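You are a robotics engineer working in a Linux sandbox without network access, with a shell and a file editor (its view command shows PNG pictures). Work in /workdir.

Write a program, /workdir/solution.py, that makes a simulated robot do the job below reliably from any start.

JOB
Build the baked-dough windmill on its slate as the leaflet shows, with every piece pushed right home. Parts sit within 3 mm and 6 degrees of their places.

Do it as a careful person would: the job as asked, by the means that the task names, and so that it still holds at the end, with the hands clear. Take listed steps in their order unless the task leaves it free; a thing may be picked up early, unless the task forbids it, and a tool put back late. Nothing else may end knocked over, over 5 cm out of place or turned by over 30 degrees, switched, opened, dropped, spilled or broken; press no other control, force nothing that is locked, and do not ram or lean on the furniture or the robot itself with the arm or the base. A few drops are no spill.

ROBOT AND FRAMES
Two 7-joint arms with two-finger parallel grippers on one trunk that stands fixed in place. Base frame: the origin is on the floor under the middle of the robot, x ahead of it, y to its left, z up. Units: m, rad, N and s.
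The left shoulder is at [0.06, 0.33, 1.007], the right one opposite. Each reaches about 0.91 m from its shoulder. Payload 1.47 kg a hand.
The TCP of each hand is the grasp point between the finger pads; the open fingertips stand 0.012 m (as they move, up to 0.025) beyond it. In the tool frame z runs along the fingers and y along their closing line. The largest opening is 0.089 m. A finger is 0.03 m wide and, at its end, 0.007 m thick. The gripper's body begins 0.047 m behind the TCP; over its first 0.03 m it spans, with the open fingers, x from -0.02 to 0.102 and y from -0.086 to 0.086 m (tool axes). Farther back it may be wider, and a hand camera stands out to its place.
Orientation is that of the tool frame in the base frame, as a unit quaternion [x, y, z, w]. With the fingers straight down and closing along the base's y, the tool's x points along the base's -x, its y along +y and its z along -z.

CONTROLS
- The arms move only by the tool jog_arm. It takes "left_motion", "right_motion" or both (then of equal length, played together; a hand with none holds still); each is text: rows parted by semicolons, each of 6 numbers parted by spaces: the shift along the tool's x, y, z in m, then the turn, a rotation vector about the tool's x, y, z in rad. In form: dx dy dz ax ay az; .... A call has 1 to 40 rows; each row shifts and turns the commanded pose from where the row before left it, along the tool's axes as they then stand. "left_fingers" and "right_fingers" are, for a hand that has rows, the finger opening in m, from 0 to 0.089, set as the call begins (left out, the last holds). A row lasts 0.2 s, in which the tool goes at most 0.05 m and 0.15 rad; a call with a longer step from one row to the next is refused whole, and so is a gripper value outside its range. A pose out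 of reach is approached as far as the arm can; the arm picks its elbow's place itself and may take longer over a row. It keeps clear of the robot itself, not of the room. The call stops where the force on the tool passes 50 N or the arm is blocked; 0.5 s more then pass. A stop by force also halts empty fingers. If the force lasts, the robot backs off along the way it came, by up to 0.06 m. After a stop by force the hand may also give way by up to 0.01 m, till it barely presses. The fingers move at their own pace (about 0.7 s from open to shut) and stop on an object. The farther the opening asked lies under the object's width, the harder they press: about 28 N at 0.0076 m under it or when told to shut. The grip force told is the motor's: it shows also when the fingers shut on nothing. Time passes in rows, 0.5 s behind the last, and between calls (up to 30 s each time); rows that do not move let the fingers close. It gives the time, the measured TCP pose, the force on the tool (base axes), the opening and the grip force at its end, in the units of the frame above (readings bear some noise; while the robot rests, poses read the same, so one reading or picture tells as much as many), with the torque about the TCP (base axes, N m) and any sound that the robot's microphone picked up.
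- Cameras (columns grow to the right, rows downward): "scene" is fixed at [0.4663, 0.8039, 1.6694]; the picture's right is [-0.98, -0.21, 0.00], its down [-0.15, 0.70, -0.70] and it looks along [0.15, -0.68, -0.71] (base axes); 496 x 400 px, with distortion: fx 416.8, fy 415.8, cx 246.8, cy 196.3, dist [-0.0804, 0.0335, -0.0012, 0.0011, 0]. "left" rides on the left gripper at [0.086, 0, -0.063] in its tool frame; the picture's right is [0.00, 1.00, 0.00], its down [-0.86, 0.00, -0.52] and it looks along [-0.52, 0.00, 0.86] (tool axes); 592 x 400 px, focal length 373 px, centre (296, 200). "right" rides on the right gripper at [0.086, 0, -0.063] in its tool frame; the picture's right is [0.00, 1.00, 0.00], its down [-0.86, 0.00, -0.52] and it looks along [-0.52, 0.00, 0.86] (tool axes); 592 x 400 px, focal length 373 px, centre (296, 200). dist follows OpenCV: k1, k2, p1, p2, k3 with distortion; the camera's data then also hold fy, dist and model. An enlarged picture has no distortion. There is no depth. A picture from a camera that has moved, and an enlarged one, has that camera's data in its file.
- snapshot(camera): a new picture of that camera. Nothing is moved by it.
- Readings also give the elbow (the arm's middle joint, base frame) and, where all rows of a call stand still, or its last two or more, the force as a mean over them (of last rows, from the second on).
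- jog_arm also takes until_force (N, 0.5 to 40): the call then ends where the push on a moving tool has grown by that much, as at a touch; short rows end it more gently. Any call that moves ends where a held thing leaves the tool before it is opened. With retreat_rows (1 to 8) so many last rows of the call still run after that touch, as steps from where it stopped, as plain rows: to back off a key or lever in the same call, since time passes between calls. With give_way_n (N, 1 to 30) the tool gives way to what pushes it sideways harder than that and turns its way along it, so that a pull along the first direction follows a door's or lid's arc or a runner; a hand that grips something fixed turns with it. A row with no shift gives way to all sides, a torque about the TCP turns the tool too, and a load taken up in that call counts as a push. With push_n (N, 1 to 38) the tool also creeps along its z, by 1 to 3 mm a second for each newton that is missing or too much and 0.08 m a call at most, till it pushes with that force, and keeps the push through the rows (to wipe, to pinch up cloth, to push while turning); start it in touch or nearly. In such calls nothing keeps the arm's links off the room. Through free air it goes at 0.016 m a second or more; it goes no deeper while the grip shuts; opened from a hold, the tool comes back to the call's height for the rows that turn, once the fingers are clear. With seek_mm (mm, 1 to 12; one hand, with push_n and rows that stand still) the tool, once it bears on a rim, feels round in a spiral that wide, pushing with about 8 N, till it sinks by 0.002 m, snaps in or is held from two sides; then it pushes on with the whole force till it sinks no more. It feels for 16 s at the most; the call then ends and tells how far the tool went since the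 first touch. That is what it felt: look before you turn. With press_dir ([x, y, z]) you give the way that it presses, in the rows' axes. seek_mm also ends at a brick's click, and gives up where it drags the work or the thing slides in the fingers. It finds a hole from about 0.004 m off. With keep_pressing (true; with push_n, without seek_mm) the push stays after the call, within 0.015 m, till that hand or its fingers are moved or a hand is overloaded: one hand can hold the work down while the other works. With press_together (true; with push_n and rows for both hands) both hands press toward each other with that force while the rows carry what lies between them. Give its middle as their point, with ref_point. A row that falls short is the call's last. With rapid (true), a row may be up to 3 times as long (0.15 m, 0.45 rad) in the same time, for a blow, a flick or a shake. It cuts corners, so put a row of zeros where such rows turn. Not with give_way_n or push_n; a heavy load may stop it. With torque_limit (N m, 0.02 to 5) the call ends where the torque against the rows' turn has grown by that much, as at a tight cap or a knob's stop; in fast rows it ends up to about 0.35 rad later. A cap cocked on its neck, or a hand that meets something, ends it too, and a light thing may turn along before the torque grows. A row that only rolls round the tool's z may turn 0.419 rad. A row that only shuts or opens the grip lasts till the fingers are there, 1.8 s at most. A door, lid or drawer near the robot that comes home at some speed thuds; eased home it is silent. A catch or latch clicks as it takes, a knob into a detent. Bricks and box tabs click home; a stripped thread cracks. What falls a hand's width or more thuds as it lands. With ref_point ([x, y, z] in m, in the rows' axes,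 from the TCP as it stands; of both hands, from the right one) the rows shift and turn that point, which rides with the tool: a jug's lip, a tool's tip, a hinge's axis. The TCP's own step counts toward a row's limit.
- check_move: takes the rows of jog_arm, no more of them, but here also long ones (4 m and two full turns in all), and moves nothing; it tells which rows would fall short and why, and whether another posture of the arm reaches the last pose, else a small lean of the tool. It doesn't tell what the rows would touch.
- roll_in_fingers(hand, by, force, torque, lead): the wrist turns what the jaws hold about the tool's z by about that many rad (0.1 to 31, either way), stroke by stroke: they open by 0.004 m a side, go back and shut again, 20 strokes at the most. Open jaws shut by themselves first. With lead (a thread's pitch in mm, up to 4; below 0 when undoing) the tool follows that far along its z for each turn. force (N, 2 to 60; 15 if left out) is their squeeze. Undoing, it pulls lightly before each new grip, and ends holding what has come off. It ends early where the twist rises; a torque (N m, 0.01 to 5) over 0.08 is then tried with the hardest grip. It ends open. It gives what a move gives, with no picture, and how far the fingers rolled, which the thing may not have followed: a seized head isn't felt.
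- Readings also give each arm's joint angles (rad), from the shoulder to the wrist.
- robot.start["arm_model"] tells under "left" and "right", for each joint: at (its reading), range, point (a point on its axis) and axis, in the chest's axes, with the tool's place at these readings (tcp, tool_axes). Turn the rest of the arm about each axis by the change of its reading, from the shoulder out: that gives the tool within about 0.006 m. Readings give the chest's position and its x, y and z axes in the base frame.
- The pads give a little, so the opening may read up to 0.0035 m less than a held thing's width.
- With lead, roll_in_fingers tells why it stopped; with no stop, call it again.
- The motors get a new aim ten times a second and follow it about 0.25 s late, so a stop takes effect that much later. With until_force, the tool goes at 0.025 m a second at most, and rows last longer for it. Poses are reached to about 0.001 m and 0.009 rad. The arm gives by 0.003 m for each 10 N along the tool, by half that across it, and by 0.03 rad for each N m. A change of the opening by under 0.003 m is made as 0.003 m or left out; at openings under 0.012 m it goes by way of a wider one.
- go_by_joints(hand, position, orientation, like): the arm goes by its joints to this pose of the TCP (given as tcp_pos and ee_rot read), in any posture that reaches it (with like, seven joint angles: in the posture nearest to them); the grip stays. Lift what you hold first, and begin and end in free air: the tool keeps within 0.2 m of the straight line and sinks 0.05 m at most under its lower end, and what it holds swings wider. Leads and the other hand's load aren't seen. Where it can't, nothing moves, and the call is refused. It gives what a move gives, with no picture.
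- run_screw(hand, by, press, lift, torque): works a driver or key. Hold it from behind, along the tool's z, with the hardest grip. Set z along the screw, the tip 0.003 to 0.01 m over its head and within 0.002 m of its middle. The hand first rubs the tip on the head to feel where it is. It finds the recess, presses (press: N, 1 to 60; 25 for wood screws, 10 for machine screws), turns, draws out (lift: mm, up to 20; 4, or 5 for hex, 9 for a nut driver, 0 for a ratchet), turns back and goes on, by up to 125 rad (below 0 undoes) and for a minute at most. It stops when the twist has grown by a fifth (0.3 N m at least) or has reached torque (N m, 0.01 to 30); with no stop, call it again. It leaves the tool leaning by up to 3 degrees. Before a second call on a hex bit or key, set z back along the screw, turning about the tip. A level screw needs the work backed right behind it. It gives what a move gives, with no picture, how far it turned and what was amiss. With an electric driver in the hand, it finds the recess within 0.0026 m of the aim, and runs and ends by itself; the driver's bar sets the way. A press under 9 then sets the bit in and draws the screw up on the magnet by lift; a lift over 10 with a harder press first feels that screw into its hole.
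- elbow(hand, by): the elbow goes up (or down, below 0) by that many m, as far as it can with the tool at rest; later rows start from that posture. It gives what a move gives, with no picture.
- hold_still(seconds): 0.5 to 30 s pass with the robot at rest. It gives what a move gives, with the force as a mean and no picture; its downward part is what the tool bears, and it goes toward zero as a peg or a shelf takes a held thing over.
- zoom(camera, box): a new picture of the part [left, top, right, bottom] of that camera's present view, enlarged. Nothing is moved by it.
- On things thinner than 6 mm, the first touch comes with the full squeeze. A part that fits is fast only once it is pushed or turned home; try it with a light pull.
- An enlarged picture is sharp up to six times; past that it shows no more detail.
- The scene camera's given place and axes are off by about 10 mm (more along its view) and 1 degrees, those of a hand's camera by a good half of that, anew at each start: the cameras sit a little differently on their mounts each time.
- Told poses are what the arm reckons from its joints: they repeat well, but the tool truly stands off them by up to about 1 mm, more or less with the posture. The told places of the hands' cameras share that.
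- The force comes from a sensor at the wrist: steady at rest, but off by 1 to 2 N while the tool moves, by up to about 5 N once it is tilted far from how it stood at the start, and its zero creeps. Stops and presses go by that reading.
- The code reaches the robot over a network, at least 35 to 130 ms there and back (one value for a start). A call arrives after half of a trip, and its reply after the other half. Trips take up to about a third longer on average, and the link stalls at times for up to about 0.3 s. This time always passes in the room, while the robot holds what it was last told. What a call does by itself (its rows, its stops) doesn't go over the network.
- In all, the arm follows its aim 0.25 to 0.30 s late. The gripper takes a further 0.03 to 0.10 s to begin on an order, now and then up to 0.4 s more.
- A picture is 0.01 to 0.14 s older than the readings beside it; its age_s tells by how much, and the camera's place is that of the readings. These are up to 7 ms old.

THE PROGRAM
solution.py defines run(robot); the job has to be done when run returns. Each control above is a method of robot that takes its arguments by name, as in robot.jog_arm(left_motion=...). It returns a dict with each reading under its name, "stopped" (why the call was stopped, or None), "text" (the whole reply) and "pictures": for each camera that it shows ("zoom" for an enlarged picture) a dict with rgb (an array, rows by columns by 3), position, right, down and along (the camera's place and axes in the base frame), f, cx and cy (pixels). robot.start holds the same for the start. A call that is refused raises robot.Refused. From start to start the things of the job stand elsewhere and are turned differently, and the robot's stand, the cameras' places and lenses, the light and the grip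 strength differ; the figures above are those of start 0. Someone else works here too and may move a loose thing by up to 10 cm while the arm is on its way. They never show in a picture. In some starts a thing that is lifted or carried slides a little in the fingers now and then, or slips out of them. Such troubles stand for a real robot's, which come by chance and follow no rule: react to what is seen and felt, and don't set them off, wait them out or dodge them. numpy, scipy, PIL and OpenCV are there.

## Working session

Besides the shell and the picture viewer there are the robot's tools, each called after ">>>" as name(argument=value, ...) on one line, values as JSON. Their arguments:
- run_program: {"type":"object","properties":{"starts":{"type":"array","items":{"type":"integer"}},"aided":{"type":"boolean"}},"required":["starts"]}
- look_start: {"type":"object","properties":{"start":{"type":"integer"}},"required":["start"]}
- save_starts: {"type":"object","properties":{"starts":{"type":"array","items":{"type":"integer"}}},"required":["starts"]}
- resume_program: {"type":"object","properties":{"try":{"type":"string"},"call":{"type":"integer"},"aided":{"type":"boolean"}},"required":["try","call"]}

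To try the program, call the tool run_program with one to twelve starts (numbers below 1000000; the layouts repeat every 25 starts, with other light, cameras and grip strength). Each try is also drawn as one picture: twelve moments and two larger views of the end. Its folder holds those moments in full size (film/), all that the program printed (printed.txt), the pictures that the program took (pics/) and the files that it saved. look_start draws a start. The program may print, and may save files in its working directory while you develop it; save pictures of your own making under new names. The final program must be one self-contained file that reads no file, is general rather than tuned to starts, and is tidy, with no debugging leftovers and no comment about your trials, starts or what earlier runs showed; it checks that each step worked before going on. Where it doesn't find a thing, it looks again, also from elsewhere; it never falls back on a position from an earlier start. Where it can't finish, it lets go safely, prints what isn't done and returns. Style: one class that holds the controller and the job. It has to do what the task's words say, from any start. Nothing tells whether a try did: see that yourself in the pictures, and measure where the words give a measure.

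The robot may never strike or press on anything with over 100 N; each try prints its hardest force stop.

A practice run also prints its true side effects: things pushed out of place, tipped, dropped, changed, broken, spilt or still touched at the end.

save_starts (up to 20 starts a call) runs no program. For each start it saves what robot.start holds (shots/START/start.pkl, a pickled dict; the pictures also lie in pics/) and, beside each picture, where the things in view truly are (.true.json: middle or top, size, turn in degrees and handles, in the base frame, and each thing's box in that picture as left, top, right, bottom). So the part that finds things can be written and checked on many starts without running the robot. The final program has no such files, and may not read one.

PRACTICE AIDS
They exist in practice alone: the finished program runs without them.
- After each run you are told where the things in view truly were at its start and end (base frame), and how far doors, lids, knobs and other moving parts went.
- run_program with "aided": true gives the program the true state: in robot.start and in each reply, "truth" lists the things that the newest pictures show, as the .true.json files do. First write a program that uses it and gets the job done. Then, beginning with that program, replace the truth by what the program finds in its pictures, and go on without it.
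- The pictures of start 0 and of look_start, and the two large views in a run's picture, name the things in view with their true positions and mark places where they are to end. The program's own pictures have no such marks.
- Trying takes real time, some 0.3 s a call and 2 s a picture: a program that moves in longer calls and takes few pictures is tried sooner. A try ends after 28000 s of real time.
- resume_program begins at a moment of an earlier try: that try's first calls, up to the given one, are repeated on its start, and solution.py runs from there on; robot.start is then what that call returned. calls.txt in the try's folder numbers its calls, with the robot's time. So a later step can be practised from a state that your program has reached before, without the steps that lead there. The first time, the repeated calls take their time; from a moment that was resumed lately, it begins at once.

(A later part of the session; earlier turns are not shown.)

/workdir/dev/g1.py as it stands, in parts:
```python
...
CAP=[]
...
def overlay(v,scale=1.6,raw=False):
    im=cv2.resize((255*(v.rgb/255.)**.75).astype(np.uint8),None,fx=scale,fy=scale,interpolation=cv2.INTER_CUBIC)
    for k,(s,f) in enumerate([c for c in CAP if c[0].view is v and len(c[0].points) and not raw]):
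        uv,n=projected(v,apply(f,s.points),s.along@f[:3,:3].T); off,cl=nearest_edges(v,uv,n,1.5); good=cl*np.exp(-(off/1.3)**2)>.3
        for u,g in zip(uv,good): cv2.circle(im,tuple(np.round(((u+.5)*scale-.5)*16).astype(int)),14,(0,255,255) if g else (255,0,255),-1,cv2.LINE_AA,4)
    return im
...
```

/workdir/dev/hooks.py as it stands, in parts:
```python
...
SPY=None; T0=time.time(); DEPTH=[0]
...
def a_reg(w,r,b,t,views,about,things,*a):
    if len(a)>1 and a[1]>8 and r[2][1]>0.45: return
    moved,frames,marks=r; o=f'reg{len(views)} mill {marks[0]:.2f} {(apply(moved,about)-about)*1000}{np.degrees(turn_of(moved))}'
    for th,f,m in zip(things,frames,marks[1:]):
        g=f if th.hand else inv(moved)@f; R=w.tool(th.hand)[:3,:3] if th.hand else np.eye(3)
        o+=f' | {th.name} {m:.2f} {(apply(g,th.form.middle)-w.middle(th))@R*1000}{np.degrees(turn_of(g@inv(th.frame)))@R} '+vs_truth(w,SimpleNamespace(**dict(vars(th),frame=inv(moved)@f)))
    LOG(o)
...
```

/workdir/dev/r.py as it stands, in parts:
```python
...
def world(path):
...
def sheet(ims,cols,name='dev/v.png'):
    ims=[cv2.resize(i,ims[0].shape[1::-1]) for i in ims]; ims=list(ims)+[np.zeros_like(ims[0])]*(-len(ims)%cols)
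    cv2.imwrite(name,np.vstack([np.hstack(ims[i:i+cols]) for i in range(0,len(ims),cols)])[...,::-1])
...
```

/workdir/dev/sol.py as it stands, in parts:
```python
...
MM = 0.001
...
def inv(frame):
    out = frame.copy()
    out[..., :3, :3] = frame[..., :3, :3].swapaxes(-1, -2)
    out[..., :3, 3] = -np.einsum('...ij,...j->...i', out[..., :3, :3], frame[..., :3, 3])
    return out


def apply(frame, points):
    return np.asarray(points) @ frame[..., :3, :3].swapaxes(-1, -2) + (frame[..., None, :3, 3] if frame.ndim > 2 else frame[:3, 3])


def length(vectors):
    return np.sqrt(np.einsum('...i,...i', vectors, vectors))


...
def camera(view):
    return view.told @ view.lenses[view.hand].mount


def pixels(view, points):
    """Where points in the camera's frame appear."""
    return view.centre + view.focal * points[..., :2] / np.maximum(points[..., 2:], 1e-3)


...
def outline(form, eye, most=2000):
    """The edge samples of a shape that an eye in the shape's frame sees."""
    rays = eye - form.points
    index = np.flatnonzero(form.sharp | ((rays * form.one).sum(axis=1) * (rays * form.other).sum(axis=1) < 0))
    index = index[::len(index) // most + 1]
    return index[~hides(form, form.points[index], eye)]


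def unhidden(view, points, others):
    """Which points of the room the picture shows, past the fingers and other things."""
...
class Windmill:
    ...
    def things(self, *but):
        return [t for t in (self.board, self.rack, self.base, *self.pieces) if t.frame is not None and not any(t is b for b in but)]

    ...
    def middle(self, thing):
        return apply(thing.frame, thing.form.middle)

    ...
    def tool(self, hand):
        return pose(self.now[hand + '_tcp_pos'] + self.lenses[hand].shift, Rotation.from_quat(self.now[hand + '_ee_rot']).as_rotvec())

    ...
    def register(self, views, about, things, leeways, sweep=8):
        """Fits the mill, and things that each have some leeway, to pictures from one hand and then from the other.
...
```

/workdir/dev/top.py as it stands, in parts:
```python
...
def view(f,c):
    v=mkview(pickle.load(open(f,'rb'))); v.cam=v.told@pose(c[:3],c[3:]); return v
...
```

```bash
cd /workdir
cat dev/ver.py; for s in 103 105 110; do echo == $s; awk '/MOUNT axle/{f=1} f' runs/022_start$s/log.txt | grep -v "reg\|watch" | cut -c1-130 | head -62 | grep "MOUNT\|short\|!!\|let go\|route\|STOP" | cut -c11-; done
```

```text
# truth - ideal for each verified piece (mm), from logs
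import sys,re,numpy as np,collections
R=collections.defaultdict(list)
for f in sys.argv[1:]:
    L=open(f).read().split('\n')
    for i,l in enumerate(L):
        if 'VERIFIED' in l:
            m=re.search(r'\| (.*?) 0\.\d+ \[(.*?)\]\[.*?\] err \[(.*?)\]',L[i-1])
            if m: R[m[1]].append(np.array(m[2].split(),float)-np.array(m[3].split(),float))
np.set_printoptions(precision=1,suppress=True,linewidth=200)
for k,v in R.items(): print(f'{k:16}',np.mean(v,0),'|',*v[:6])
== 103
s  ==== MOUNT axle real 3174
s   route axle right final 3.56 w 18 z src [0.08, -0.25, -0.97] dst [0.26, 0.97, 0.0] [0.6s]
s    short [ 4.8 -3.4 64.8] [0.4 0.7 0.3] F [-1.6, -0.4, -0.8] [1.1s]
s    short [ 0.6  0.2 48. ] [-0.2 -0.3  0.3] F [-1.6, -0.8, -0.9] [0.4s]
s    short [-0.1  2.2 37.4] [0.  0.3 0.1] F [-1.8, -0.7, -0.8] [0.5s]
s    short [ 0.2  1.2 18.6] [-0.1 -0.4 -0.3] F [-1.6, -0.7, -0.5] [0.5s]
s    short [ 0.3  0.1 -0. ] [ 0.2  0.2 -0.2] F [-2.0, -0.9, -0.9] [0.5s]
s    let go axle [-2.0, -0.9, -0.9] None [754.1  23.4 946.8]
s  ==== MOUNT dark sail real 3352
s   route dark sail left final 3.99 w 32 z src [0.35, -0.35, -0.87] dst [0.87, 0.35, -0.35] [0.5s]
s    STOP stopped in row 7 (left hand): the held thing left the tool; the commanded pose is now the measured one [820.7 
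s   !! pick the dark sail slipped out
s   route dark sail left final 4.0 w 32 z src [0.35, -0.35, -0.87] dst [0.87, 0.35, -0.35] [0.1s]
s    short [ 4.4  0.6 60.4] [-0.3 -0.2 -0.4] F [-0.1, 1.1, -0.2] [1.6s]
s    short [ 0.   2.  47.8] [ 0.4  0.  -0.1] F [-0.3, 0.9, -0.5] [0.6s]
s    short [-1.   0.3 47.6] [ 0.4  0.1 -0.1] F [0.0, 0.9, -0.4] [0.6s]
s    short [-0.1 -0.6 48.3] [-0.1  0.1  0.1] F [0.1, 1.3, -0.4] [0.6s]
s    short [ 0.4 -0.5 36.4] [0.2 0.1 0. ] F [0.0, 0.7, -0.5] [0.6s]
s    short [-0.2 -0.  18.1] [ 0.5  0.1 -0.3] F [-0.1, 0.7, -0.1] [0.6s]
s    short [ 0.  -0.3  0.1] [1.  0.2 0. ] F [-0.1, 0.6, 0.7] [0.6s]
s    let go dark sail [-0.1, 0.6, 0.7] None [741.4  22.9 943. ]
s  ==== MOUNT light sail real 3617
s   route light sail right final 4.3 w 32 z src [0.35, -0.35, -0.87] dst [0.87, -0.35, -0.35] [0.5s]
s    !! spot the light sail does not show where it was
s   !! pick the light sail does not show where it was
s   route light sail right final 4.82 w 32 z src [0.41, 0.26, -0.88] dst [0.87, -0.35, 0.35] [0.1s]
s    short [-0.6 -3.1 54.8] [ 0.  -0.5 -0.8] F [-1.4, -0.4, -0.3] [0.9s]
s    short [ 0.2  0.6 38.1] [ 0.1  0.3 -0.2] F [-1.7, -0.6, -0.3] [0.5s]
s    short [ 0.1  0.3 26.9] [ 0.3 -0.1 -0.1] F [-1.5, -0.7, -0.3] [0.6s]
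s    short [-0.1 -0.3 13.1] [ 0.6 -0.1  0.6] F [-1.5, -0.5, -0.3] [0.6s]
s    short [-0.2 -0.2  0.1] [0.2 0.1 0.3] F [-1.9, -0.4, -0.4] [0.6s]
s    let go light sail [-1.9, -0.4, -0.4] None [733.8  20.5 946.7]
s  ==== MOUNT hub cap real 3886
== 105
s  ==== MOUNT axle real 2726
s   route axle right final 3.18 w 18 z src [-0.0, -0.01, -1.0] dst [-0.0, 1.0, 0.0] [0.5s]
s    short [-1.3 -0.7 64.9] [ 0.1 -0.   1. ] F [0.4, 0.5, 0.1] [1.1s]
s    short [ 0.6 -0.8 47.4] [-0.2  0.2  0.8] F [0.3, 0.6, 0.1] [0.5s]
s    short [ 0.1  1.3 47.9] [ 0.2  0.1 -0.1] F [0.4, 0.6, 0.1] [0.4s]
s    short [ 0.7 -0.8 48.4] [ 0.2  0.1 -0.3] F [0.0, 0.4, 0.0] [0.5s]
s    short [-0.3  0.8 37.4] [ 0.3 -0.1  0.5] F [0.3, 0.6, 0.0] [0.5s]
s    short [-1.   1.2 18.7] [0.3 0.  0.3] F [0.1, 0.4, 0.4] [0.5s]
s    short [ 0.5 -0.1 -0.1] [0.4 0.3 0.1] F [0.0, 0.3, 0.3] [0.5s]
s    let go axle [0.0, 0.3, 0.3] None [653.8 -31.3 944.6]
s  ==== MOUNT dark sail real 2842
s   route dark sail left final 2.43 w 32 z src [-0.01, -0.0, -1.0] dst [1.0, 0.0, -0.0] [0.8s]
s    short [-0.4 -1.6 62.9] [-0.1  0.2 -0.3] F [0.3, 0.5, -0.4] [1.2s]
s    short [-0.8  0.5 47.9] [ 0.3 -0.3 -0.1] F [0.1, 0.5, -0.3] [0.4s]
s    short [ 0.2  0.4 48.2] [-0.2  0.1  0.1] F [0.2, 0.5, -0.3] [0.5s]
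s    short [ 1.1 -0.3 36.7] [-0.5  0.   0.3] F [0.1, 0.6, -0.3] [0.5s]
s    short [ 0.4  0.2 17.9] [-0.6  0.7  0.4] F [0.2, 0.4, -0.5] [0.6s]
s    short [ 0.9  0.4 -0.9] [0.3 0.3 0.2] F [0.0, 0.4, -0.5] [0.5s]
s    let go dark sail [0.0, 0.4, -0.5] None [643.2 -31.5 945.4]
s  ==== MOUNT light sail real 2988
s   route light sail right final 3.38 w 32 z src [0.12, -0.23, -0.97] dst [0.97, -0.13, -0.22] [1.5s]
s    short [-1.1 -0.9 55.7] [0.4 0.6 0.8] F [0.1, 0.6, 0.1] [1.3s]
s    short [ 1.7  3.6 37.1] [-0.5 -0.5 -0.1] F [-0.3, 0.7, 0.0] [0.5s]
s    short [-0.2 -3.8 38.1] [-0.  -0.3  0.3] F [-0.2, 1.0, 0.1] [0.6s]
s    short [ 0.2 -0.2 38.1] [0.1 0.2 0. ] F [0.1, 0.6, 0.0] [0.6s]
s    short [ 0.1  0.2 26.7] [ 0.7 -0.  -0.5] F [-0.2, 0.8, 0.1] [0.6s]
s    short [ 0.3 -0.1 12.8] [-0.2 -0.1  0.2] F [-0.2, 1.0, 0.2] [0.6s]
s    short [0.1 0.3 0.3] [ 0.7 -0.4 -0.4] F [-0.8, 0.7, 0.1] [0.6s]
s    let go light sail [-0.8, 0.7, 0.1] None [635.4 -29.5 944.4]
s  ==== MOUNT hub cap real 3140
s   route hub cap left final 2.79 w 26 z src [0.0, -0.0, -1.0] dst [1.0, 0.0, -0.0] [2.6s]
s    short [ 1.3  1.8 42. ] [-0.5  0.3  0.9] F [0.4, 0.5, -0.1] [1.0s]
s    short [ 0.1  0.2 27.5] [-1.2  0.3  0.5] F [0.1, 0.3, -0.2] [0.5s]
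s    short [ 0.1  0.  28.6] [0.1 0.  0. ] F [0.2, 0.5, 0.0] [0.6s]
s    short [-0.4  0.2 16.1] [ 0.3  0.2 -0.5] F [0.2, 0.4, -0.2] [0.6s]
s    short [0.5 0.3 8.2] [-0.6  0.4 -0.8] F [0.2, 0.4, 0.1] [0.6s]
== 110
s  ==== MOUNT axle real 2854
s   route axle left final 3.46 w 18 z src [-0.0, 0.0, -1.0] dst [-0.0, -1.0, -0.0] [0.6s]
s    short [-1.6 -1.2 64.3] [ 0.5 -0.6  0.3] F [0.1, -0.3, -1.0] [1.1s]
s    short [-1.6 -0.9 47.2] [ 0.2 -0.1 -0.2] F [0.0, -0.4, -1.0] [0.5s]
s    short [-0.5  0.6 48. ] [-0.1  0.   0.2] F [0.1, -0.3, -0.8] [0.5s]
s    short [-0.  -0.2 36.6] [ 0.4 -0.  -0.3] F [-0.3, -0.3, -0.7] [0.5s]
s    short [ 0.8  1.3 18.2] [-0.1  0.1 -0. ] F [-0.1, -0.4, -0.4] [0.6s]
s    short [-1.8 -0.2  0.6] [-0.6  0.2 -0.3] F [-0.2, -0.1, -0.5] [0.5s]
s    let go axle [-0.2, -0.1, -0.5] None [704.   66.6 944.4]
s  ==== MOUNT dark sail real 2993
s   route dark sail left final 3.14 w 32 z src [0.0, -0.0, -1.0] dst [1.0, -0.0, -0.0] [1.0s]
s    short [-4.1 -1.7 62.5] [ 0.1 -0.3 -0.2] F [-0.9, -0.4, -1.0] [1.2s]
s    short [ 0.8  0.3 48.6] [-0.2 -0.6 -0. ] F [-0.8, -0.5, -1.1] [0.5s]
s    short [-0.7  0.4 47.9] [-0.9  0.6  0. ] F [-0.5, -0.3, -1.1] [0.5s]
s    short [ 0.2  0.2 48.3] [ 0.2 -0.2 -0.2] F [-0.7, 0.0, -0.9] [0.5s]
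s    short [ 0.5  0.7 37.9] [-0.2  0.2  0.1] F [-1.0, -0.4, -1.1] [0.5s]
s    short [ 0.4  0.1 18.3] [0.7 0.3 0.4] F [-1.0, -0.5, -0.8] [0.5s]
s    short [-0.1 -0.4  1.1] [0.3 0.1 0.3] F [-0.8, 0.0, -0.5] [0.5s]
s    let go dark sail [-0.8, 0.0, -0.5] None [689.6  67.5 944.2]
s  ==== MOUNT light sail real 3144
s   route light sail right final 3.92 w 32 z src [0.13, -0.22, -0.97] dst [0.97, -0.13, -0.22] [1.1s]
s    short [-0.8  3.1 51.9] [ 0.5 -0.1  0.3] F [1.0, 0.7, 0.0] [1.5s]
s    short [ 0.9 -0.4 38.1] [-0.1 -0.2  0.3] F [1.0, 0.6, -0.1] [0.5s]
s    short [-0.2 -0.3 37.6] [-0.1 -0.1 -0.3] F [1.0, 0.4, -0.2] [0.6s]
s    short [-0.3 -0.7 27.4] [0.3 0.3 0. ] F [1.1, 0.1, 0.2] [0.6s]
s    short [ 0.2 -0.2 13.9] [ 0.4 -0.  -0.4] F [0.9, 0.5, -0.2] [0.6s]
s    short [-0.2  0.   0.2] [ 0.4  0.3 -0.3] F [0.6, 0.5, -0.2] [0.6s]
s    let go light sail [0.6, 0.5, -0.2] None [682.4  67.6 944.4]
s  ==== MOUNT hub cap real 3293
s   route hub cap left final 3.09 w 26 z src [0.0, 0.0, -1.0] dst [1.0, -0.0, -0.0] [3.5s]
s    short [-3.8 -0.4 42.1] [-1.9  0.5  0.8] F [-0.7, -0.7, -0.8] [1.0s]
s    short [-0.9 -0.3 28.4] [ 0.1 -0.6  0.1] F [-0.6, -0.4, -1.0] [0.6s]
s    short [ 0.7  0.3 27.9] [-0.1  0.   0.2] F [-0.7, -0.5, -1.2] [0.6s]
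s    short [ 0.4 -0.3 18.6] [ 0.9  0.  -0.8] F [-2.1, -0.3, -1.0] [0.6s]
s    short [3.5 1.4 5.7] [ 1.6  0.8 -1.9] F [-0.8, -0.7, -1.1] [0.7s]
```

```bash
cd /workdir && python dev/ver.py runs/022_start*/log.txt; grep -h -A3 "route hub cap" runs/022_start1{03,05,10}/log.txt | grep picked | head -3; ls runs/022_start105/s05[23]*reg.pkl runs/022_start110/s05[345]*reg.pkl; python dev/g1.py runs/022_start105/s0523_reg.pkl runs/022_start105/s0531_reg.pkl
```

```text
two-window wall  [15.  -0.1 -0.4] | [ 0.5 -0.3 -0.4] [-0.2 -0.2 -0.4] [-0.5  0.2 -0.4] [ 0.1 -0.9 -0.4] [-0.5 -1.1 -0.4] [ 0.5  1.  -0.4]
door wall        [10.3  0.2 -0.4] | [ 0.5  0.1 -0.4] [ 0.5  0.  -0.4] [ 0.5  0.  -0.4] [ 0.5  1.  -0.4] [49.5  0.  -0.4]
one-window wall  [10.  -0.1 -0.4] | [ 0.2 -0.4 -0.4] [-0.2  0.2 -0.4] [ 0.  -0.3 -0.4] [ 0.   0.3 -0.4] [ 0.  -0.3 -0.4] [ 0.   0.3 -0.4]
flour sack       [0.4 0.5 0.1] | [ 0.6 -0.3  0.1] [0.6 0.  0.1] [-1.1  0.9  0.1] [0.  1.  0.1] [1.  0.  0.1] [1.  1.  0.1]
doorstep         [ 0.   0.4 -0.2] | [ 0.   0.2 -0.2] [ 0.   0.  -0.2] [ 0.   1.  -0.2]
wheat sheaf      [ 0.4 -0.1  0. ] | [ 0.4 -0.1  0. ]
picket fence     [ 5.5  0.2 -3. ] | [ 0.3  0.3 -0.3] [-0.4  0.3 -0.3] [ 0.1  0.  -0.3] [-0.1  0.  -0.3] [ 1.   0.  -0.3] [ 0.   0.  -0.3]
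gallery deck     [10.8  0.2  0.7] | [1.  0.9 0.5] [0.  1.  0.5] [1.  0.  0.5] [ 1.  -1.   0.5] [51.   0.   1.5]
large storey     [11.6  0.4  0.5] | [2.  0.9 0.5] [1.  2.  0.5] [2.  0.  0.5] [ 1.  -1.   0.5] [52.   0.   0.5]
medium storey    [11.6 -0.2  0.5] | [ 2.  -0.1  0.5] [0.  2.  0.5] [ 2.  -1.   0.5] [ 2.  -1.9  0.5] [52.   0.   0.5]
small storey     [12.   0.   0.5] | [ 2.  -0.1  0.5] [1.  2.  0.5] [2.  0.  0.5] [ 2.  -1.9  0.5] [53.   0.   0.5]
roof             [12.3 -0.2  1.2] | [ 3.1 -0.2  1.2] [0.2 3.  1.1] [ 2.2 -1.   1.2] [ 2.1 -2.9  1.2] [53.8  0.   1.2]
finial           [28.5 -1.   1.5] | [ 3.  -1.   1.5] [54.  -1.   1.5]
 644  1710s   picked None o 0.0252 F 9.2 [0.3s]
 676  1793s   picked None o 0.0256 F 8.8 [0.2s]
 714  1871s   picked None o 0.0256 F 8.5 [0.1s]
runs/022_start105/s0521_reg.pkl
runs/022_start105/s0525_reg.pkl
runs/022_start105/s0528_reg.pkl
runs/022_start105/s0531_reg.pkl
runs/022_start110/s0538_reg.pkl
runs/022_start110/s0541_reg.pkl
runs/022_start110/s0544_reg.pkl
runs/022_start110/s0548_reg.pkl
runs/022_start110/s0551_reg.pkl
runs/022_start110/s0554_reg.pklTraceback (most recent call last):
  File "/workdir/dev/g1.py", line 18, in <module>
    w,V,s=world(p); th=[w.all[i] for i in s['i']]; CAP.clear()
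          ~~~~~^^^
  File "/workdir/dev/r.py", line 12, in world
    s=pickle.load(open(path,'rb')); w=Windmill(Dummy); restore(w,s); w.now=s['now']; d=path.rsplit('/',1)[0]
                  ~~~~^^^^^^^^^^^
FileNotFoundError: [Errno 2] No such file or directory: 'runs/022_start105/s0523_reg.pkl'
```

```bash
cd /workdir && python dev/g1.py runs/022_start105/s0521_reg.pkl runs/022_start105/s0531_reg.pkl | cut -c1-250
```

```text
reg2 mill 0.46 [ 4.6 -0.8  1.6][ 0.3 -0.3 -0.2] | hub cap 0.59 [-0.1 -0.  -0.3][-0.3  0.7 -0.5]  | axle 0.74 [ 0.3 -0.4  0.7][ 0.4 -0.3 -0.5] 
reg2 mill 0.44 [ 4.5 -0.4  0.5][ 0.2 -0.7 -0.6] | hub cap 0.00 [-0. -0.  0.][-0.  0.  0.]  | axle 0.49 [-0.1  0.4  0.5][ 1.1 -0.7  0.7] 
```

View /workdir/dev/v.png

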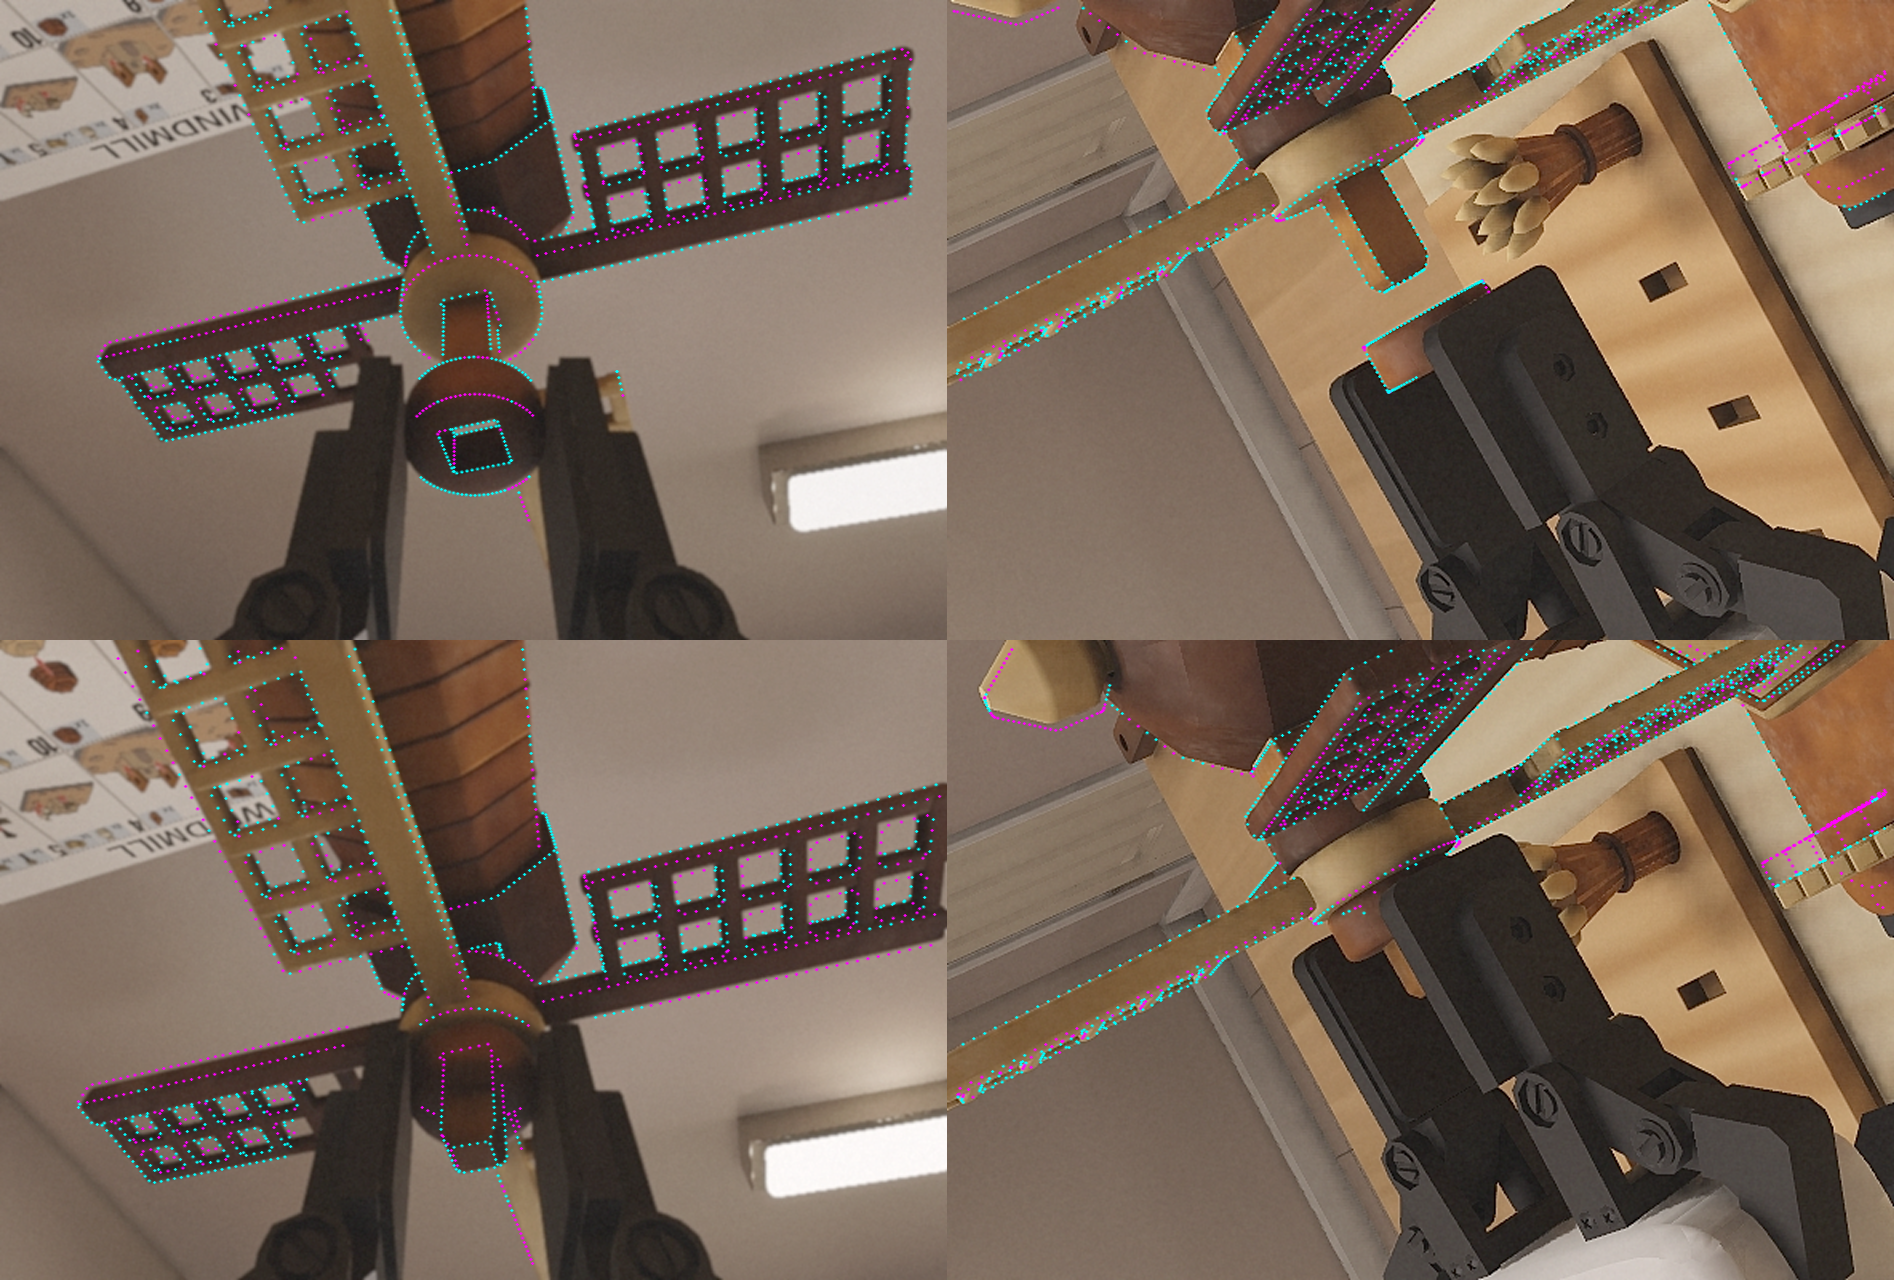

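```bash
cd /workdir && cat > dev/t.py <<'EOF'
from r import *
w,V,s=world('runs/022_start105/s0531_reg.pkl')
th=w.all[s['i'][0]]; print(th.name,w.middle(th)*1000, w.tool(th.hand)[:3,3]*1000)
for v in V:
    eye=apply(np.linalg.inv(th.frame),camera(v)[:3,3]); idx=outline(th.form,eye); P=apply(th.frame,th.form.points[idx]); print(len(idx))
    for k,sc in enumerate(v.screens): print(' scr',k,unhidden(v,P,[sc]).sum())
    for t in w.things(th): 
        n=unhidden(v,P,[(t.form,t.frame,.5*MM)]).sum()
        if n<len(P): print(' ',t.name,n,w.middle(t)*1000)
EOF
python dev/t.py
```

```text
hub cap [626.3 -31.1 945.5] [600.5 -29.9 942.2]
228
 scr 0 155
 scr 1 228
  axle 144 [651.3 -30.1 943. ]
  light sail 153 [630.3 -30.2 943. ]
209
 scr 0 209
 scr 1 85
  axle 172 [651.3 -30.1 943. ]
  light sail 148 [630.3 -30.2 943. ]
```

```bash
cd /workdir && cat > dev/t.py <<'EOF'
from r import *
w,V,s=world('runs/022_start105/s0531_reg.pkl')
th=[w.all[i] for i in s['i']]; about,lee,*more=s['args']
_s=sol.sighting
def sg(view,form,frame,others,*a):
    r=_s(view,form,frame,others,*a)
    if form is th[0].form:
        P=apply(frame,form.points[outline(form,apply(np.linalg.inv(frame),camera(view)[:3,3]))])
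        print(view.hand,len(r.points),len(P),[(k,int(unhidden(view,P,[o]).sum())) for k,o in enumerate(others) if unhidden(view,P,[o]).sum()<len(P)])
    return r
sol.sighting=sg
w.register(V,about,th,lee,*more)
print([t.name for t in w.pieces if not any(t is b for b in w.built)], [(t.name,w.middle(t)*1000) for t in w.things(*w.built)])
EOF
python dev/t.py
```

```text
left 40 228 [(0, 155), (22, 153), (23, 144)]
right 29 209 [(1, 85), (22, 148), (23, 172)]
left 0 231 [(0, 184), (21, 168), (22, 0), (23, 156)]
right 19 209 [(21, 184), (22, 36), (23, 173)]
left 0 230 [(0, 165), (21, 171), (22, 0), (23, 144)]
right 0 209 [(1, 205), (21, 160), (22, 0), (23, 171)]
['wheat sheaf', 'hub cap'] [('board', array([600.3, -29.1, 746. ])), ('rack', array([549.9, 259.6, 759. ])), ('wheat sheaf', array([628.1, 177.9, 792.7])), ('hub cap', array([626.3, -31.1, 945.5]))]
```

```bash
cd /workdir && for s in 1 103 105 110 120; do echo == $s; grep -h "hunt doorstep" runs/022_start$s/log.txt | head -1 | cut -c12-; awk '/MOUNT doorstep/{f=1} /MOUNT wheat/{f=0} f' runs/022_start$s/log.txt | grep -v "watch\|free  \|picked\|!! insert\|!! pick\|short" | sed 's/mill.*| doorstep/../' | cut -c1-5,13-150 | head -34; done
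```

```text
== 1
  hunt doorstep 0.61 [389.2 434.4 763.4] err [-1.7 -1.1  0.4] y-173.2/-173 t1.4/0 [1.0s]
 187  ==== MOUNT doorstep real 1441
 187   route doorstep left final 2.6 w 36 z src [-0.0, -0.02, -1.0] dst [-0.0, 0.0, -1.0] [0.5s]
 193    spot doorstep 0.62 moved [0.9 1.4] err [-1.8 -0.3  0.1] y-173.3/-173 t0.0/0 [0.0s]
 202     reg2 .. 0.65 [-0.6  0.1  0.3][-0.1  4.6 -0.2] err [-1.3 -1.1 -0. ] y-89.8/-90 t5.2/1
 202     reg2 .. 0.63 [-0.7  0.3  0.9][-0.  -0.6 -0.5] err [-1.3 -0.9 -0.1] y-89.9/-90 t5.5/1
 202     reg2 .. 0.35 [ 3.2  0.6 -4.8][-1.   2.5  2.3] err [11.6 -3.1 15.3] y-89.3/-90 t15.1/1
 205     reg2 .. 0.48 [ 1.2 -0.  -0.1][-0.3 -1.  -0.2] err [-0.3 -0.9 -0.2] y-89.4/-90 t1.3/5
 208     reg2 .. 0.41 [ 2.2 -0.1 -0.2][-0.  -0.6  0.2] err [ 0.7 -0.5 -0.1] y-90.3/-91 t0.4/4
 211     reg2 .. 0.64 [ 0.7 -0.  -0.3][-0.2 -3.6  0. ] err [ 0.1 -0.9  0. ] y-89.6/-90 t2.7/4
 213    STOP  [570.6  21.7 803. ] F [-0.6, 0.0, 1.0] M [0.04, -0.07, -0.01]
 213    let go doorstep [-0.6, 0.0, 1.0] by force [583.2  21.8 775.8]
 217     reg2 .. 0.52 [ 0.1 -0.6  0.5][-0.6 -2.8 -0.3] err [ 0.1 -0.8  0.7] y-90.1/-90 t2.9/0
 217    VERIFIED doorstep
== 103
  hunt doorstep 0.68 [570.8 254.7 767.9] err [-0.   0.3 -0.1] y-90.3/-90 t0.5/0 [0.6s]
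 190  ==== MOUNT doorstep real 1472
 190   route doorstep left final 4.66 w 36 z src [0.27, -0.0, -0.96] dst [0.26, 0.0, -0.97] [0.4s]
 193    spot doorstep 0.65 moved [0.3 0.9] err [0.  0.  0.1] y-89.5/-90 t0.0/0 [0.0s]
 202     reg2 .. 0.60 [-0.7 -0.   0.8][-1.   6.2 -0.7] err [-0.8  0.3 -1. ] y-89.4/-90 t6.4/0
 202     reg2 .. 0.61 [-6.7  0.1  6.8][-0.1 -1.5  0.1] err [-0.7  1.1 -1.1] y-89.3/-90 t7.0/0
 202     reg2 .. 0.50 [-1.8  0.1  2.1][-0.9 -0.1 -1.2] err [-0.3  1.8 -0.4] y-91.5/-90 t7.5/0
 205     reg2 .. 0.49 [ 1.  -0.1  0.3][-0.2 -5.6  0.9] err [-0.2  0.1 -0.4] y-90.7/-91 t5.2/6
 208     reg2 .. 0.62 [ 0.5  0.2 -0.1][-0.1 -4.9  0.4] err [ 0.1 -0.1 -0. ] y-89.6/-90 t0.6/1
 210    let go doorstep [-2.2, 0.7, 4.5] None [733.6  19.4 776.1]
 214     reg2 .. 0.44 [ 0.2 -0.5  0.2][ 0.1 -8.5 -0.4] err [ 0.2 -0.5  0.4] y-90.4/-90 t8.5/0
 214     reg2 .. 0.44 [ 0.1 -0.5  0. ][ 0.1 -8.3 -0.4] err [ 0.1 -0.5  0.2] y-90.3/-90 t8.3/0
 214    !! verify the doorstep does not sit right
 214   route doorstep left REST 3.08 w 36 z src [0.15, 0.0, -0.99] dst [0.0, 0.0, -1.0] [2.3s]
 217    spot doorstep 0.76 moved [0.5 0.2] err [ 0.3 -0.   0.5] y-90.2/-90 t8.5/0 [0.0s]
 225    STOP  [552.6  98.9 793.4] F [0.5, 0.3, 0.2] M [-0.04, 0.06, 0.0]
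 225    let go doorstep [0.5, 0.3, 0.2] by force [552.6  90.1 763.6]
 227   route doorstep left final 3.15 w 36 z src [-0.0, -0.26, -0.97] dst [0.26, 0.0, -0.97] [0.1s]
 231    !! spot the doorstep does not show where it was
 231   seek doorstep
 238    hunt doorstep 0.58 [552.9 101.  760. ] err [ 0.  -0.4 -1. ] y179.4/180 t48.9/43 [0.6s]
 238    hunt doorstep 0.42 [553.  101.3 759.6] err [ 0.1 -0.1 -1.4] y-0.1/180 t49.2/43 [0.4s]
 238   route doorstep right REST 1.13 w 36 z src [-0.01, -0.07, -1.0] dst [-0.0, 0.71, -0.71] [2.3s]
 242    spot doorstep 0.57 moved [1.7 2.7] err [ 0.2 -2.  -0.6] y179.2/180 t46.3/43 [0.0s]
 250    STOP  [550.8  76.6 783.5] F [-0.6, 0.1, 0.5] M [-0.03, -0.05, -0.05]
 250    let go doorstep [-0.6, 0.1, 0.5] by force [553.9  91.1 762.6]
 252  !! mount the doorstep could not be mounted
== 105
  hunt doorstep 0.63 [437.  425.6 750. ] err [-0.3 -0.3  0. ] y-6.4/-7 t89.7/90 [0.7s]
 167  ==== MOUNT doorstep real 1353
 167   route doorstep left final 5.83 w 36 z src [-0.07, -0.49, -0.87] dst [0.87, 0.0, -0.5] [0.3s]
 172    spot doorstep 0.49 moved [1.  1.2] err [-0.4 -1.2 -0.4] y-6.6/-7 t90.0/90 [0.0s]
 181     reg2 .. 0.64 [-0.2 -0.1  1.3][0.3 1.5 0.3] err [ 0.   0.4 -0.3] y-89.9/-90 t1.4/0
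 181     reg2 .. 0.64 [-2.4 -0.3  2.6][-0.3 -6.2  0.6] err [1.1 1.5 5.4] y-90.8/-90 t19.9/0
 184     reg2 .. 0.56 [-0.5 -0.2  1.9][ 0.3  0.7 -0.1] err [-0.2  0.7 -1. ] y-89.5/-90 t0.5/2
 186    let go doorstep [-1.5, 1.1, 3.0] None [633.2 -30.9 775.8]
 190     reg2 .. 0.53 [ 0.3 -0.   0.2][ 0.2 -3.3 -0.2] err [ 0.3 -0.   0.4] y-90.2/-90 t3.3/0
 190    VERIFIED doorstep
== 110
  hunt doorstep 0.69 [464.9 270.7 750.2] err [ 0.2 -0.   0.2] y-88.9/-89 t89.9/90 [0.7s]
 160  ==== MOUNT doorstep real 1305
 160   route doorstep left REST 2.86 w 36 z src [0.0, 0.01, -1.0] dst [0.0, -0.0, -1.0] [2.6s]
 165    spot doorstep 0.8 moved [0.9 0.4] err [-0.2  0.2 -0.6] y-89.1/-89 t90.1/90 [0.0s]
 173    STOP  [514.1 169.9 784.2] F [0.5, 0.3, 0.1] M [-0.05, 0.07, 0.0]
 173    let go doorstep [0.5, 0.3, 0.1] by force [519.7 160.3 761.4]
 175   route doorstep right final 5.47 w 36 z src [-0.25, 0.43, -0.87] dst [0.87, -0.0, -0.5] [0.0s]
 178    spot doorstep 0.5 moved [0.7 0.2] err [-0.5  1.2 -0.3] y-149.8/-150 t89.9/90 [0.0s]
 187     reg2 .. 0.67 [0.5 0.1 1.2][-0.  2. -0.] err [-0.5 -0.2 -0.2] y-90.4/-90 t1.9/0
 187     reg2 .. 0.34 [ 2.2 -0.2 -0.4][-0.5  2.8 -0.2] err [ 0.3 -1.3 11.5] y-90.5/-90 t28.1/0
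 187     reg2 .. 0.53 [-3.2 -0.1  2.2][-0.3 -6.9  0.5] err [-0.2  1.2  1.5] y-91.2/-90 t9.0/0
 190     reg2 .. 0.64 [0.  0.  1.6][-0.1  1.7 -0.3] err [ 0.4 -0.6 -0.4] y-89.9/-90 t0.5/2
 192    let go doorstep [-0.4, -0.5, 3.4] None [682.1  70.9 775.8]
 196     reg2 .. 0.54 [0.2 0.2 0.3][-0.2 -2.1 -0.1] err [ 0.2 -0.8  0.5] y-90.2/-90 t2.1/0
 196    VERIFIED doorstep
== 120
  hunt doorstep 0.67 [358.3 227.1 757.1] err [-50.   -0.1   0.1] y161.1/161 t66.6/66 [0.8s]
 477  ==== MOUNT doorstep real 2727
 477   !! route no hold takes the doorstep to its seat
 477   !! route no hold takes the doorstep to its seat
 477   !! route no hold takes the doorstep to its seat
 477   !! route no hold takes the doorstep to its seat
 477  !! mount the doorstep could not be mounted
```

```bash
cd /workdir && cat > dev/g3.py <<'EOF'
# crops round the first thing: g3.py reg.pkl ... ; shows raw | prior-pose overlay | fit overlay
from g1 import *
ims=[]
for p in [a for a in sys.argv[1:] if a[0]!='-']:
    w,V,s=world(p); th=[w.all[i] for i in s['i']]; CAP.clear(); about,lee,*more=s['args']
    SPY.truth=s['truth']; r=w.register(V,about,th,lee,*more); a_reg(w,r,0,0,V,about,th)
    for v in V:
        c=pixels(v,apply(inv(camera(v)),apply(r[1][0],th[0].form.middle))); d=length(apply(inv(camera(v)),w.middle(th[0])))
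        k=150/(th[0].form.radius*v.focal/d)
        for raw in (True,False): ims.append(cv2.getRectSubPix(overlay(v,k,raw),(340,300),tuple(map(float,c*k))))
sheet(ims,4)
EOF
python dev/g3.py runs/022_start103/s0214_reg.pkl runs/022_start105/s0190_reg.pkl runs/022_start103/s0202_reg.pkl | cut -c1-200
```

```text
reg2 mill 0.61 [ 0.3  0.1 -0.4][ 0.   0.5 -0. ] | doorstep 0.44 [ 0.1 -0.5  0. ][ 0.1 -8.3 -0.4] err [ 0.1 -0.5  0.2] y-90.3/-90 t8.3/0
reg2 mill 0.63 [ 0.8 -0.4 -0.4][0.2 0.1 0.1] | doorstep 0.53 [ 0.3 -0.   0.2][ 0.2 -3.2 -0.2] err [ 0.3 -0.   0.4] y-90.2/-90 t3.2/0
reg2 mill 0.62 [ 0.1  0.1 -0.4][0.  0.2 0. ] | doorstep 0.50 [-1.8  0.1  2.1][-0.9 -0.1 -1.2] err [-0.3  1.8 -0.4] y-91.5/-90 t7.5/0
```

View /workdir/dev/v.png

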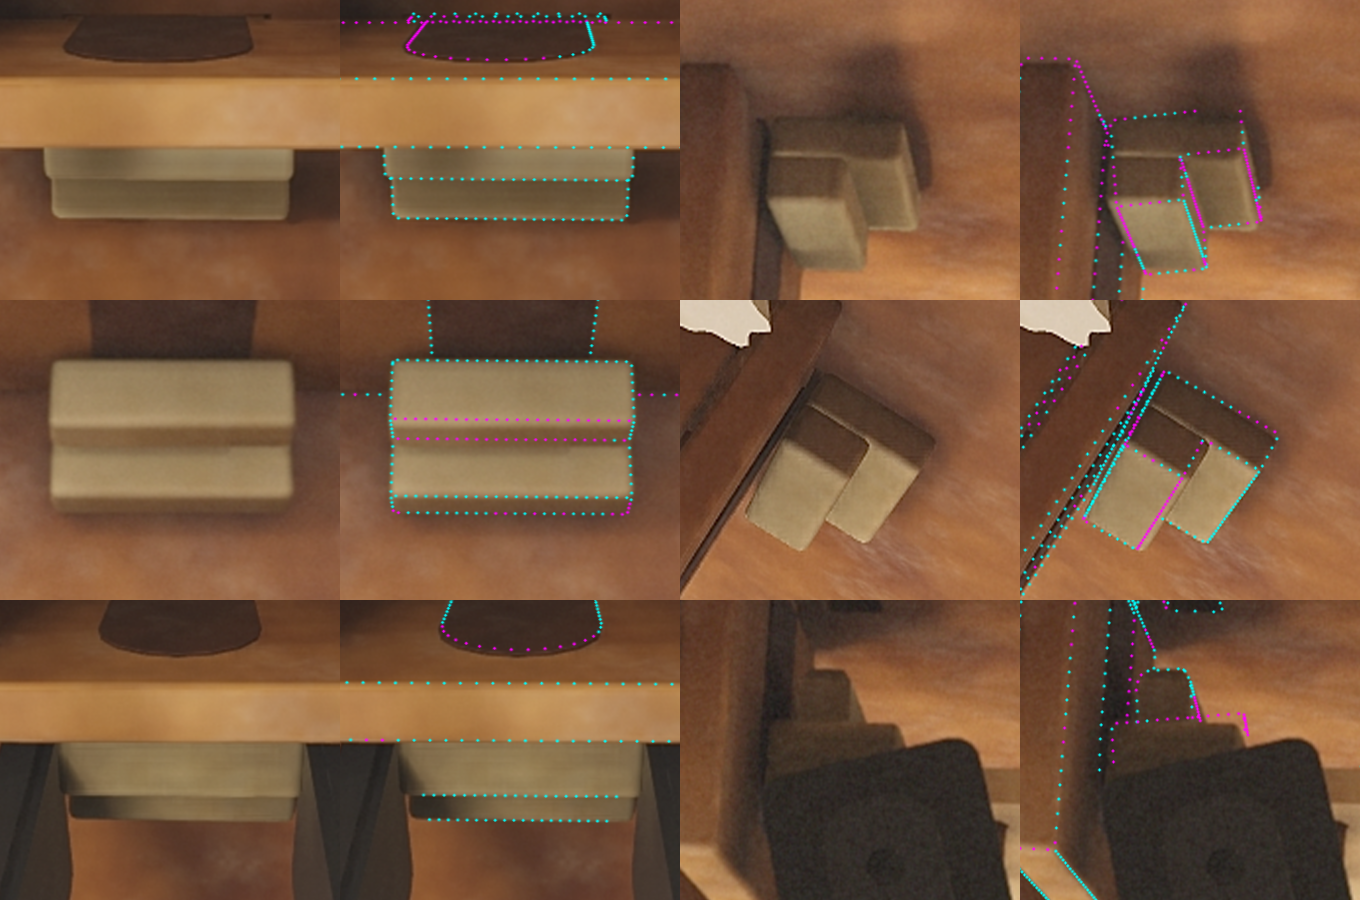

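```bash
cd /workdir && cat dev/g2.py; for s in 1 103 105 110 120; do awk '/MOUNT wheat/{f=1} /MOUNT picket/{f=0} f' runs/022_start$s/log.txt | grep "hunt\|spot \|route\|reg" | head -5| cut -c1-5,13-170; done
```

```text
# overlay of spot states: prior pose and local refine
from r import *
ims=[]
for p in [a for a in sys.argv[1:] if a[0]!='-']:
    w,V,s=world(p); th=w.all[s['i']]; others=w.screens(th)
    st=w.settled(th); st=th.frame if st is None else st
    f,m,n=refine(V,th.form,st,np.array([2*MM,2*MM,.25*MM,.003,.003,.03]),(8,5,3,2),others)
    print(p,th.name,'local',round(m,2),n,'col',round(colouring(V,th.form,f,others),2),np.array(offset(th.kind,f,th.frame))*[1000,57.3])
    ims.append(draw(V[0],[(th.form,f,V[0].screens+others)] if '-r' not in sys.argv else [],1.0))
sheet(ims,3)
 217   route wheat sheaf left final 0.61 w 40 z src [-0.0, -0.0, -1.0] dst [-0.0, 0.0, -1.0] [0.1s]
 220    spot wheat sheaf 0.52 moved [0.9 0.2] err [-1.5 -0.2 -0. ] y-10.0/-90 t0.1/0 [0.0s]
 230     reg2 mill 0.52 [-0.   0.4 -0.3][ 0.1  0.1 -0.1] | wheat sheaf 0.56 [-0.1 -0.4 -0.5][-0.1 -0.4 -0.1] err [-1.6  0.2  0. ] y165.5/-94 t0.2/0
 230     reg2 mill 0.52 [ 0.   0.4 -0.2][-0.   0.1 -0.1] | wheat sheaf 0.54 [-1.9  0.7  0.8][-0.9 -1.1  0.3] err [-2.6 -0.8  0.5] y166.9/-94 t1.8/0
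 236     reg2 mill 0.52 [ 0.1  0.  -0.2][ 0.  0. -0.] | wheat sheaf 0.56 [-0.1 -0.3  0.6][ 0.4 -0.6 -0.8] err [-0.5 -0.2  0.6] y-90.5/-94 t0.7/0
 254   route wheat sheaf left final 1.06 w 40 z src [0.25, -0.04, -0.97] dst [0.25, -0.07, -0.97] [0.1s]
 256    !! spot the wheat sheaf does not show where it was
 262    hunt wheat sheaf 0.54 [728.9 227.7 792.2] err [0.  0.3 0.2] y10.1/-90 t0.4/0 [0.5s]
 262    hunt wheat sheaf 0.57 [728.9 227.6 792.2] err [0.  0.2 0.2] y-10.1/-90 t0.7/0 [0.6s]
 262   route wheat sheaf left final 1.06 w 40 z src [0.25, -0.04, -0.97] dst [0.25, -0.07, -0.97] [0.1s]
 190   route wheat sheaf left final 0.91 w 40 z src [0.15, -0.21, -0.97] dst [0.22, -0.13, -0.97] [0.1s]
 193    !! spot the wheat sheaf does not show where it was
 199    hunt wheat sheaf 0.37 [628.9 176.8 791.5] err [ 0.6 -1.1 -0.5] y6.9/-90 t0.4/0 [0.4s]
 199    hunt wheat sheaf 0.59 [628.2 178.5 792.7] err [-0.1  0.6  0.7] y-11.2/-90 t0.3/0 [0.6s]
 199   route wheat sheaf left final 0.9 w 40 z src [0.15, -0.21, -0.97] dst [0.22, -0.13, -0.97] [0.1s]
 196   route wheat sheaf left final 0.88 w 40 z src [0.26, 0.01, -0.97] dst [0.25, -0.07, -0.97] [0.1s]
 200    !! spot the wheat sheaf does not show where it was
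 206    hunt wheat sheaf 0.57 [677.6 278.6 792.3] err [-0.1 -0.2  0.3] y-9.4/-90 t0.1/0 [0.5s]
 206    hunt wheat sheaf 0.31 [677.5 280.9 798.5] err [-0.2  2.2  6.5] y-92.6/-90 t5.3/0 [0.6s]
 206   route wheat sheaf left final 0.87 w 40 z src [0.26, 0.01, -0.97] dst [0.25, -0.07, -0.97] [0.1s]
 477   route wheat sheaf left final 0.61 w 40 z src [-0.0, -0.0, -1.0] dst [-0.0, 0.0, -1.0] [0.1s]
 479    spot wheat sheaf 0.39 moved [0.9 0.3] err [-50.6  -0.1   0.1] y-5.4/-90 t0.1/0 [0.0s]
 489     reg2 mill 0.48 [0.8 0.  0.3][0.1 0.1 0.2] | wheat sheaf 0.55 [ 0.9  0.2 -0.9][ 0.3 -0.3  0. ] err [-50.6   0.5  -0.3] y149.7/-115 t0.4/1
 489     reg2 mill 0.48 [ 0.8 -0.   0.4][0.1 0.1 0.2] | wheat sheaf 0.55 [-0.6 -1.2 -1.3][ 1.2 -0.  -0. ] err [-50.6   0.5  -0.3] y149.8/-115 t0.4/1
 494     reg2 mill 0.48 [ 0.9 -0.2  0.2][0.2 0.1 0.2] | wheat sheaf 0.53 [ 0.6  0.1 -0.8][ 0.7 -1.3  0.2] err [-50.5   0.4  -0.4] y150.0/-114 t1.2/1
```

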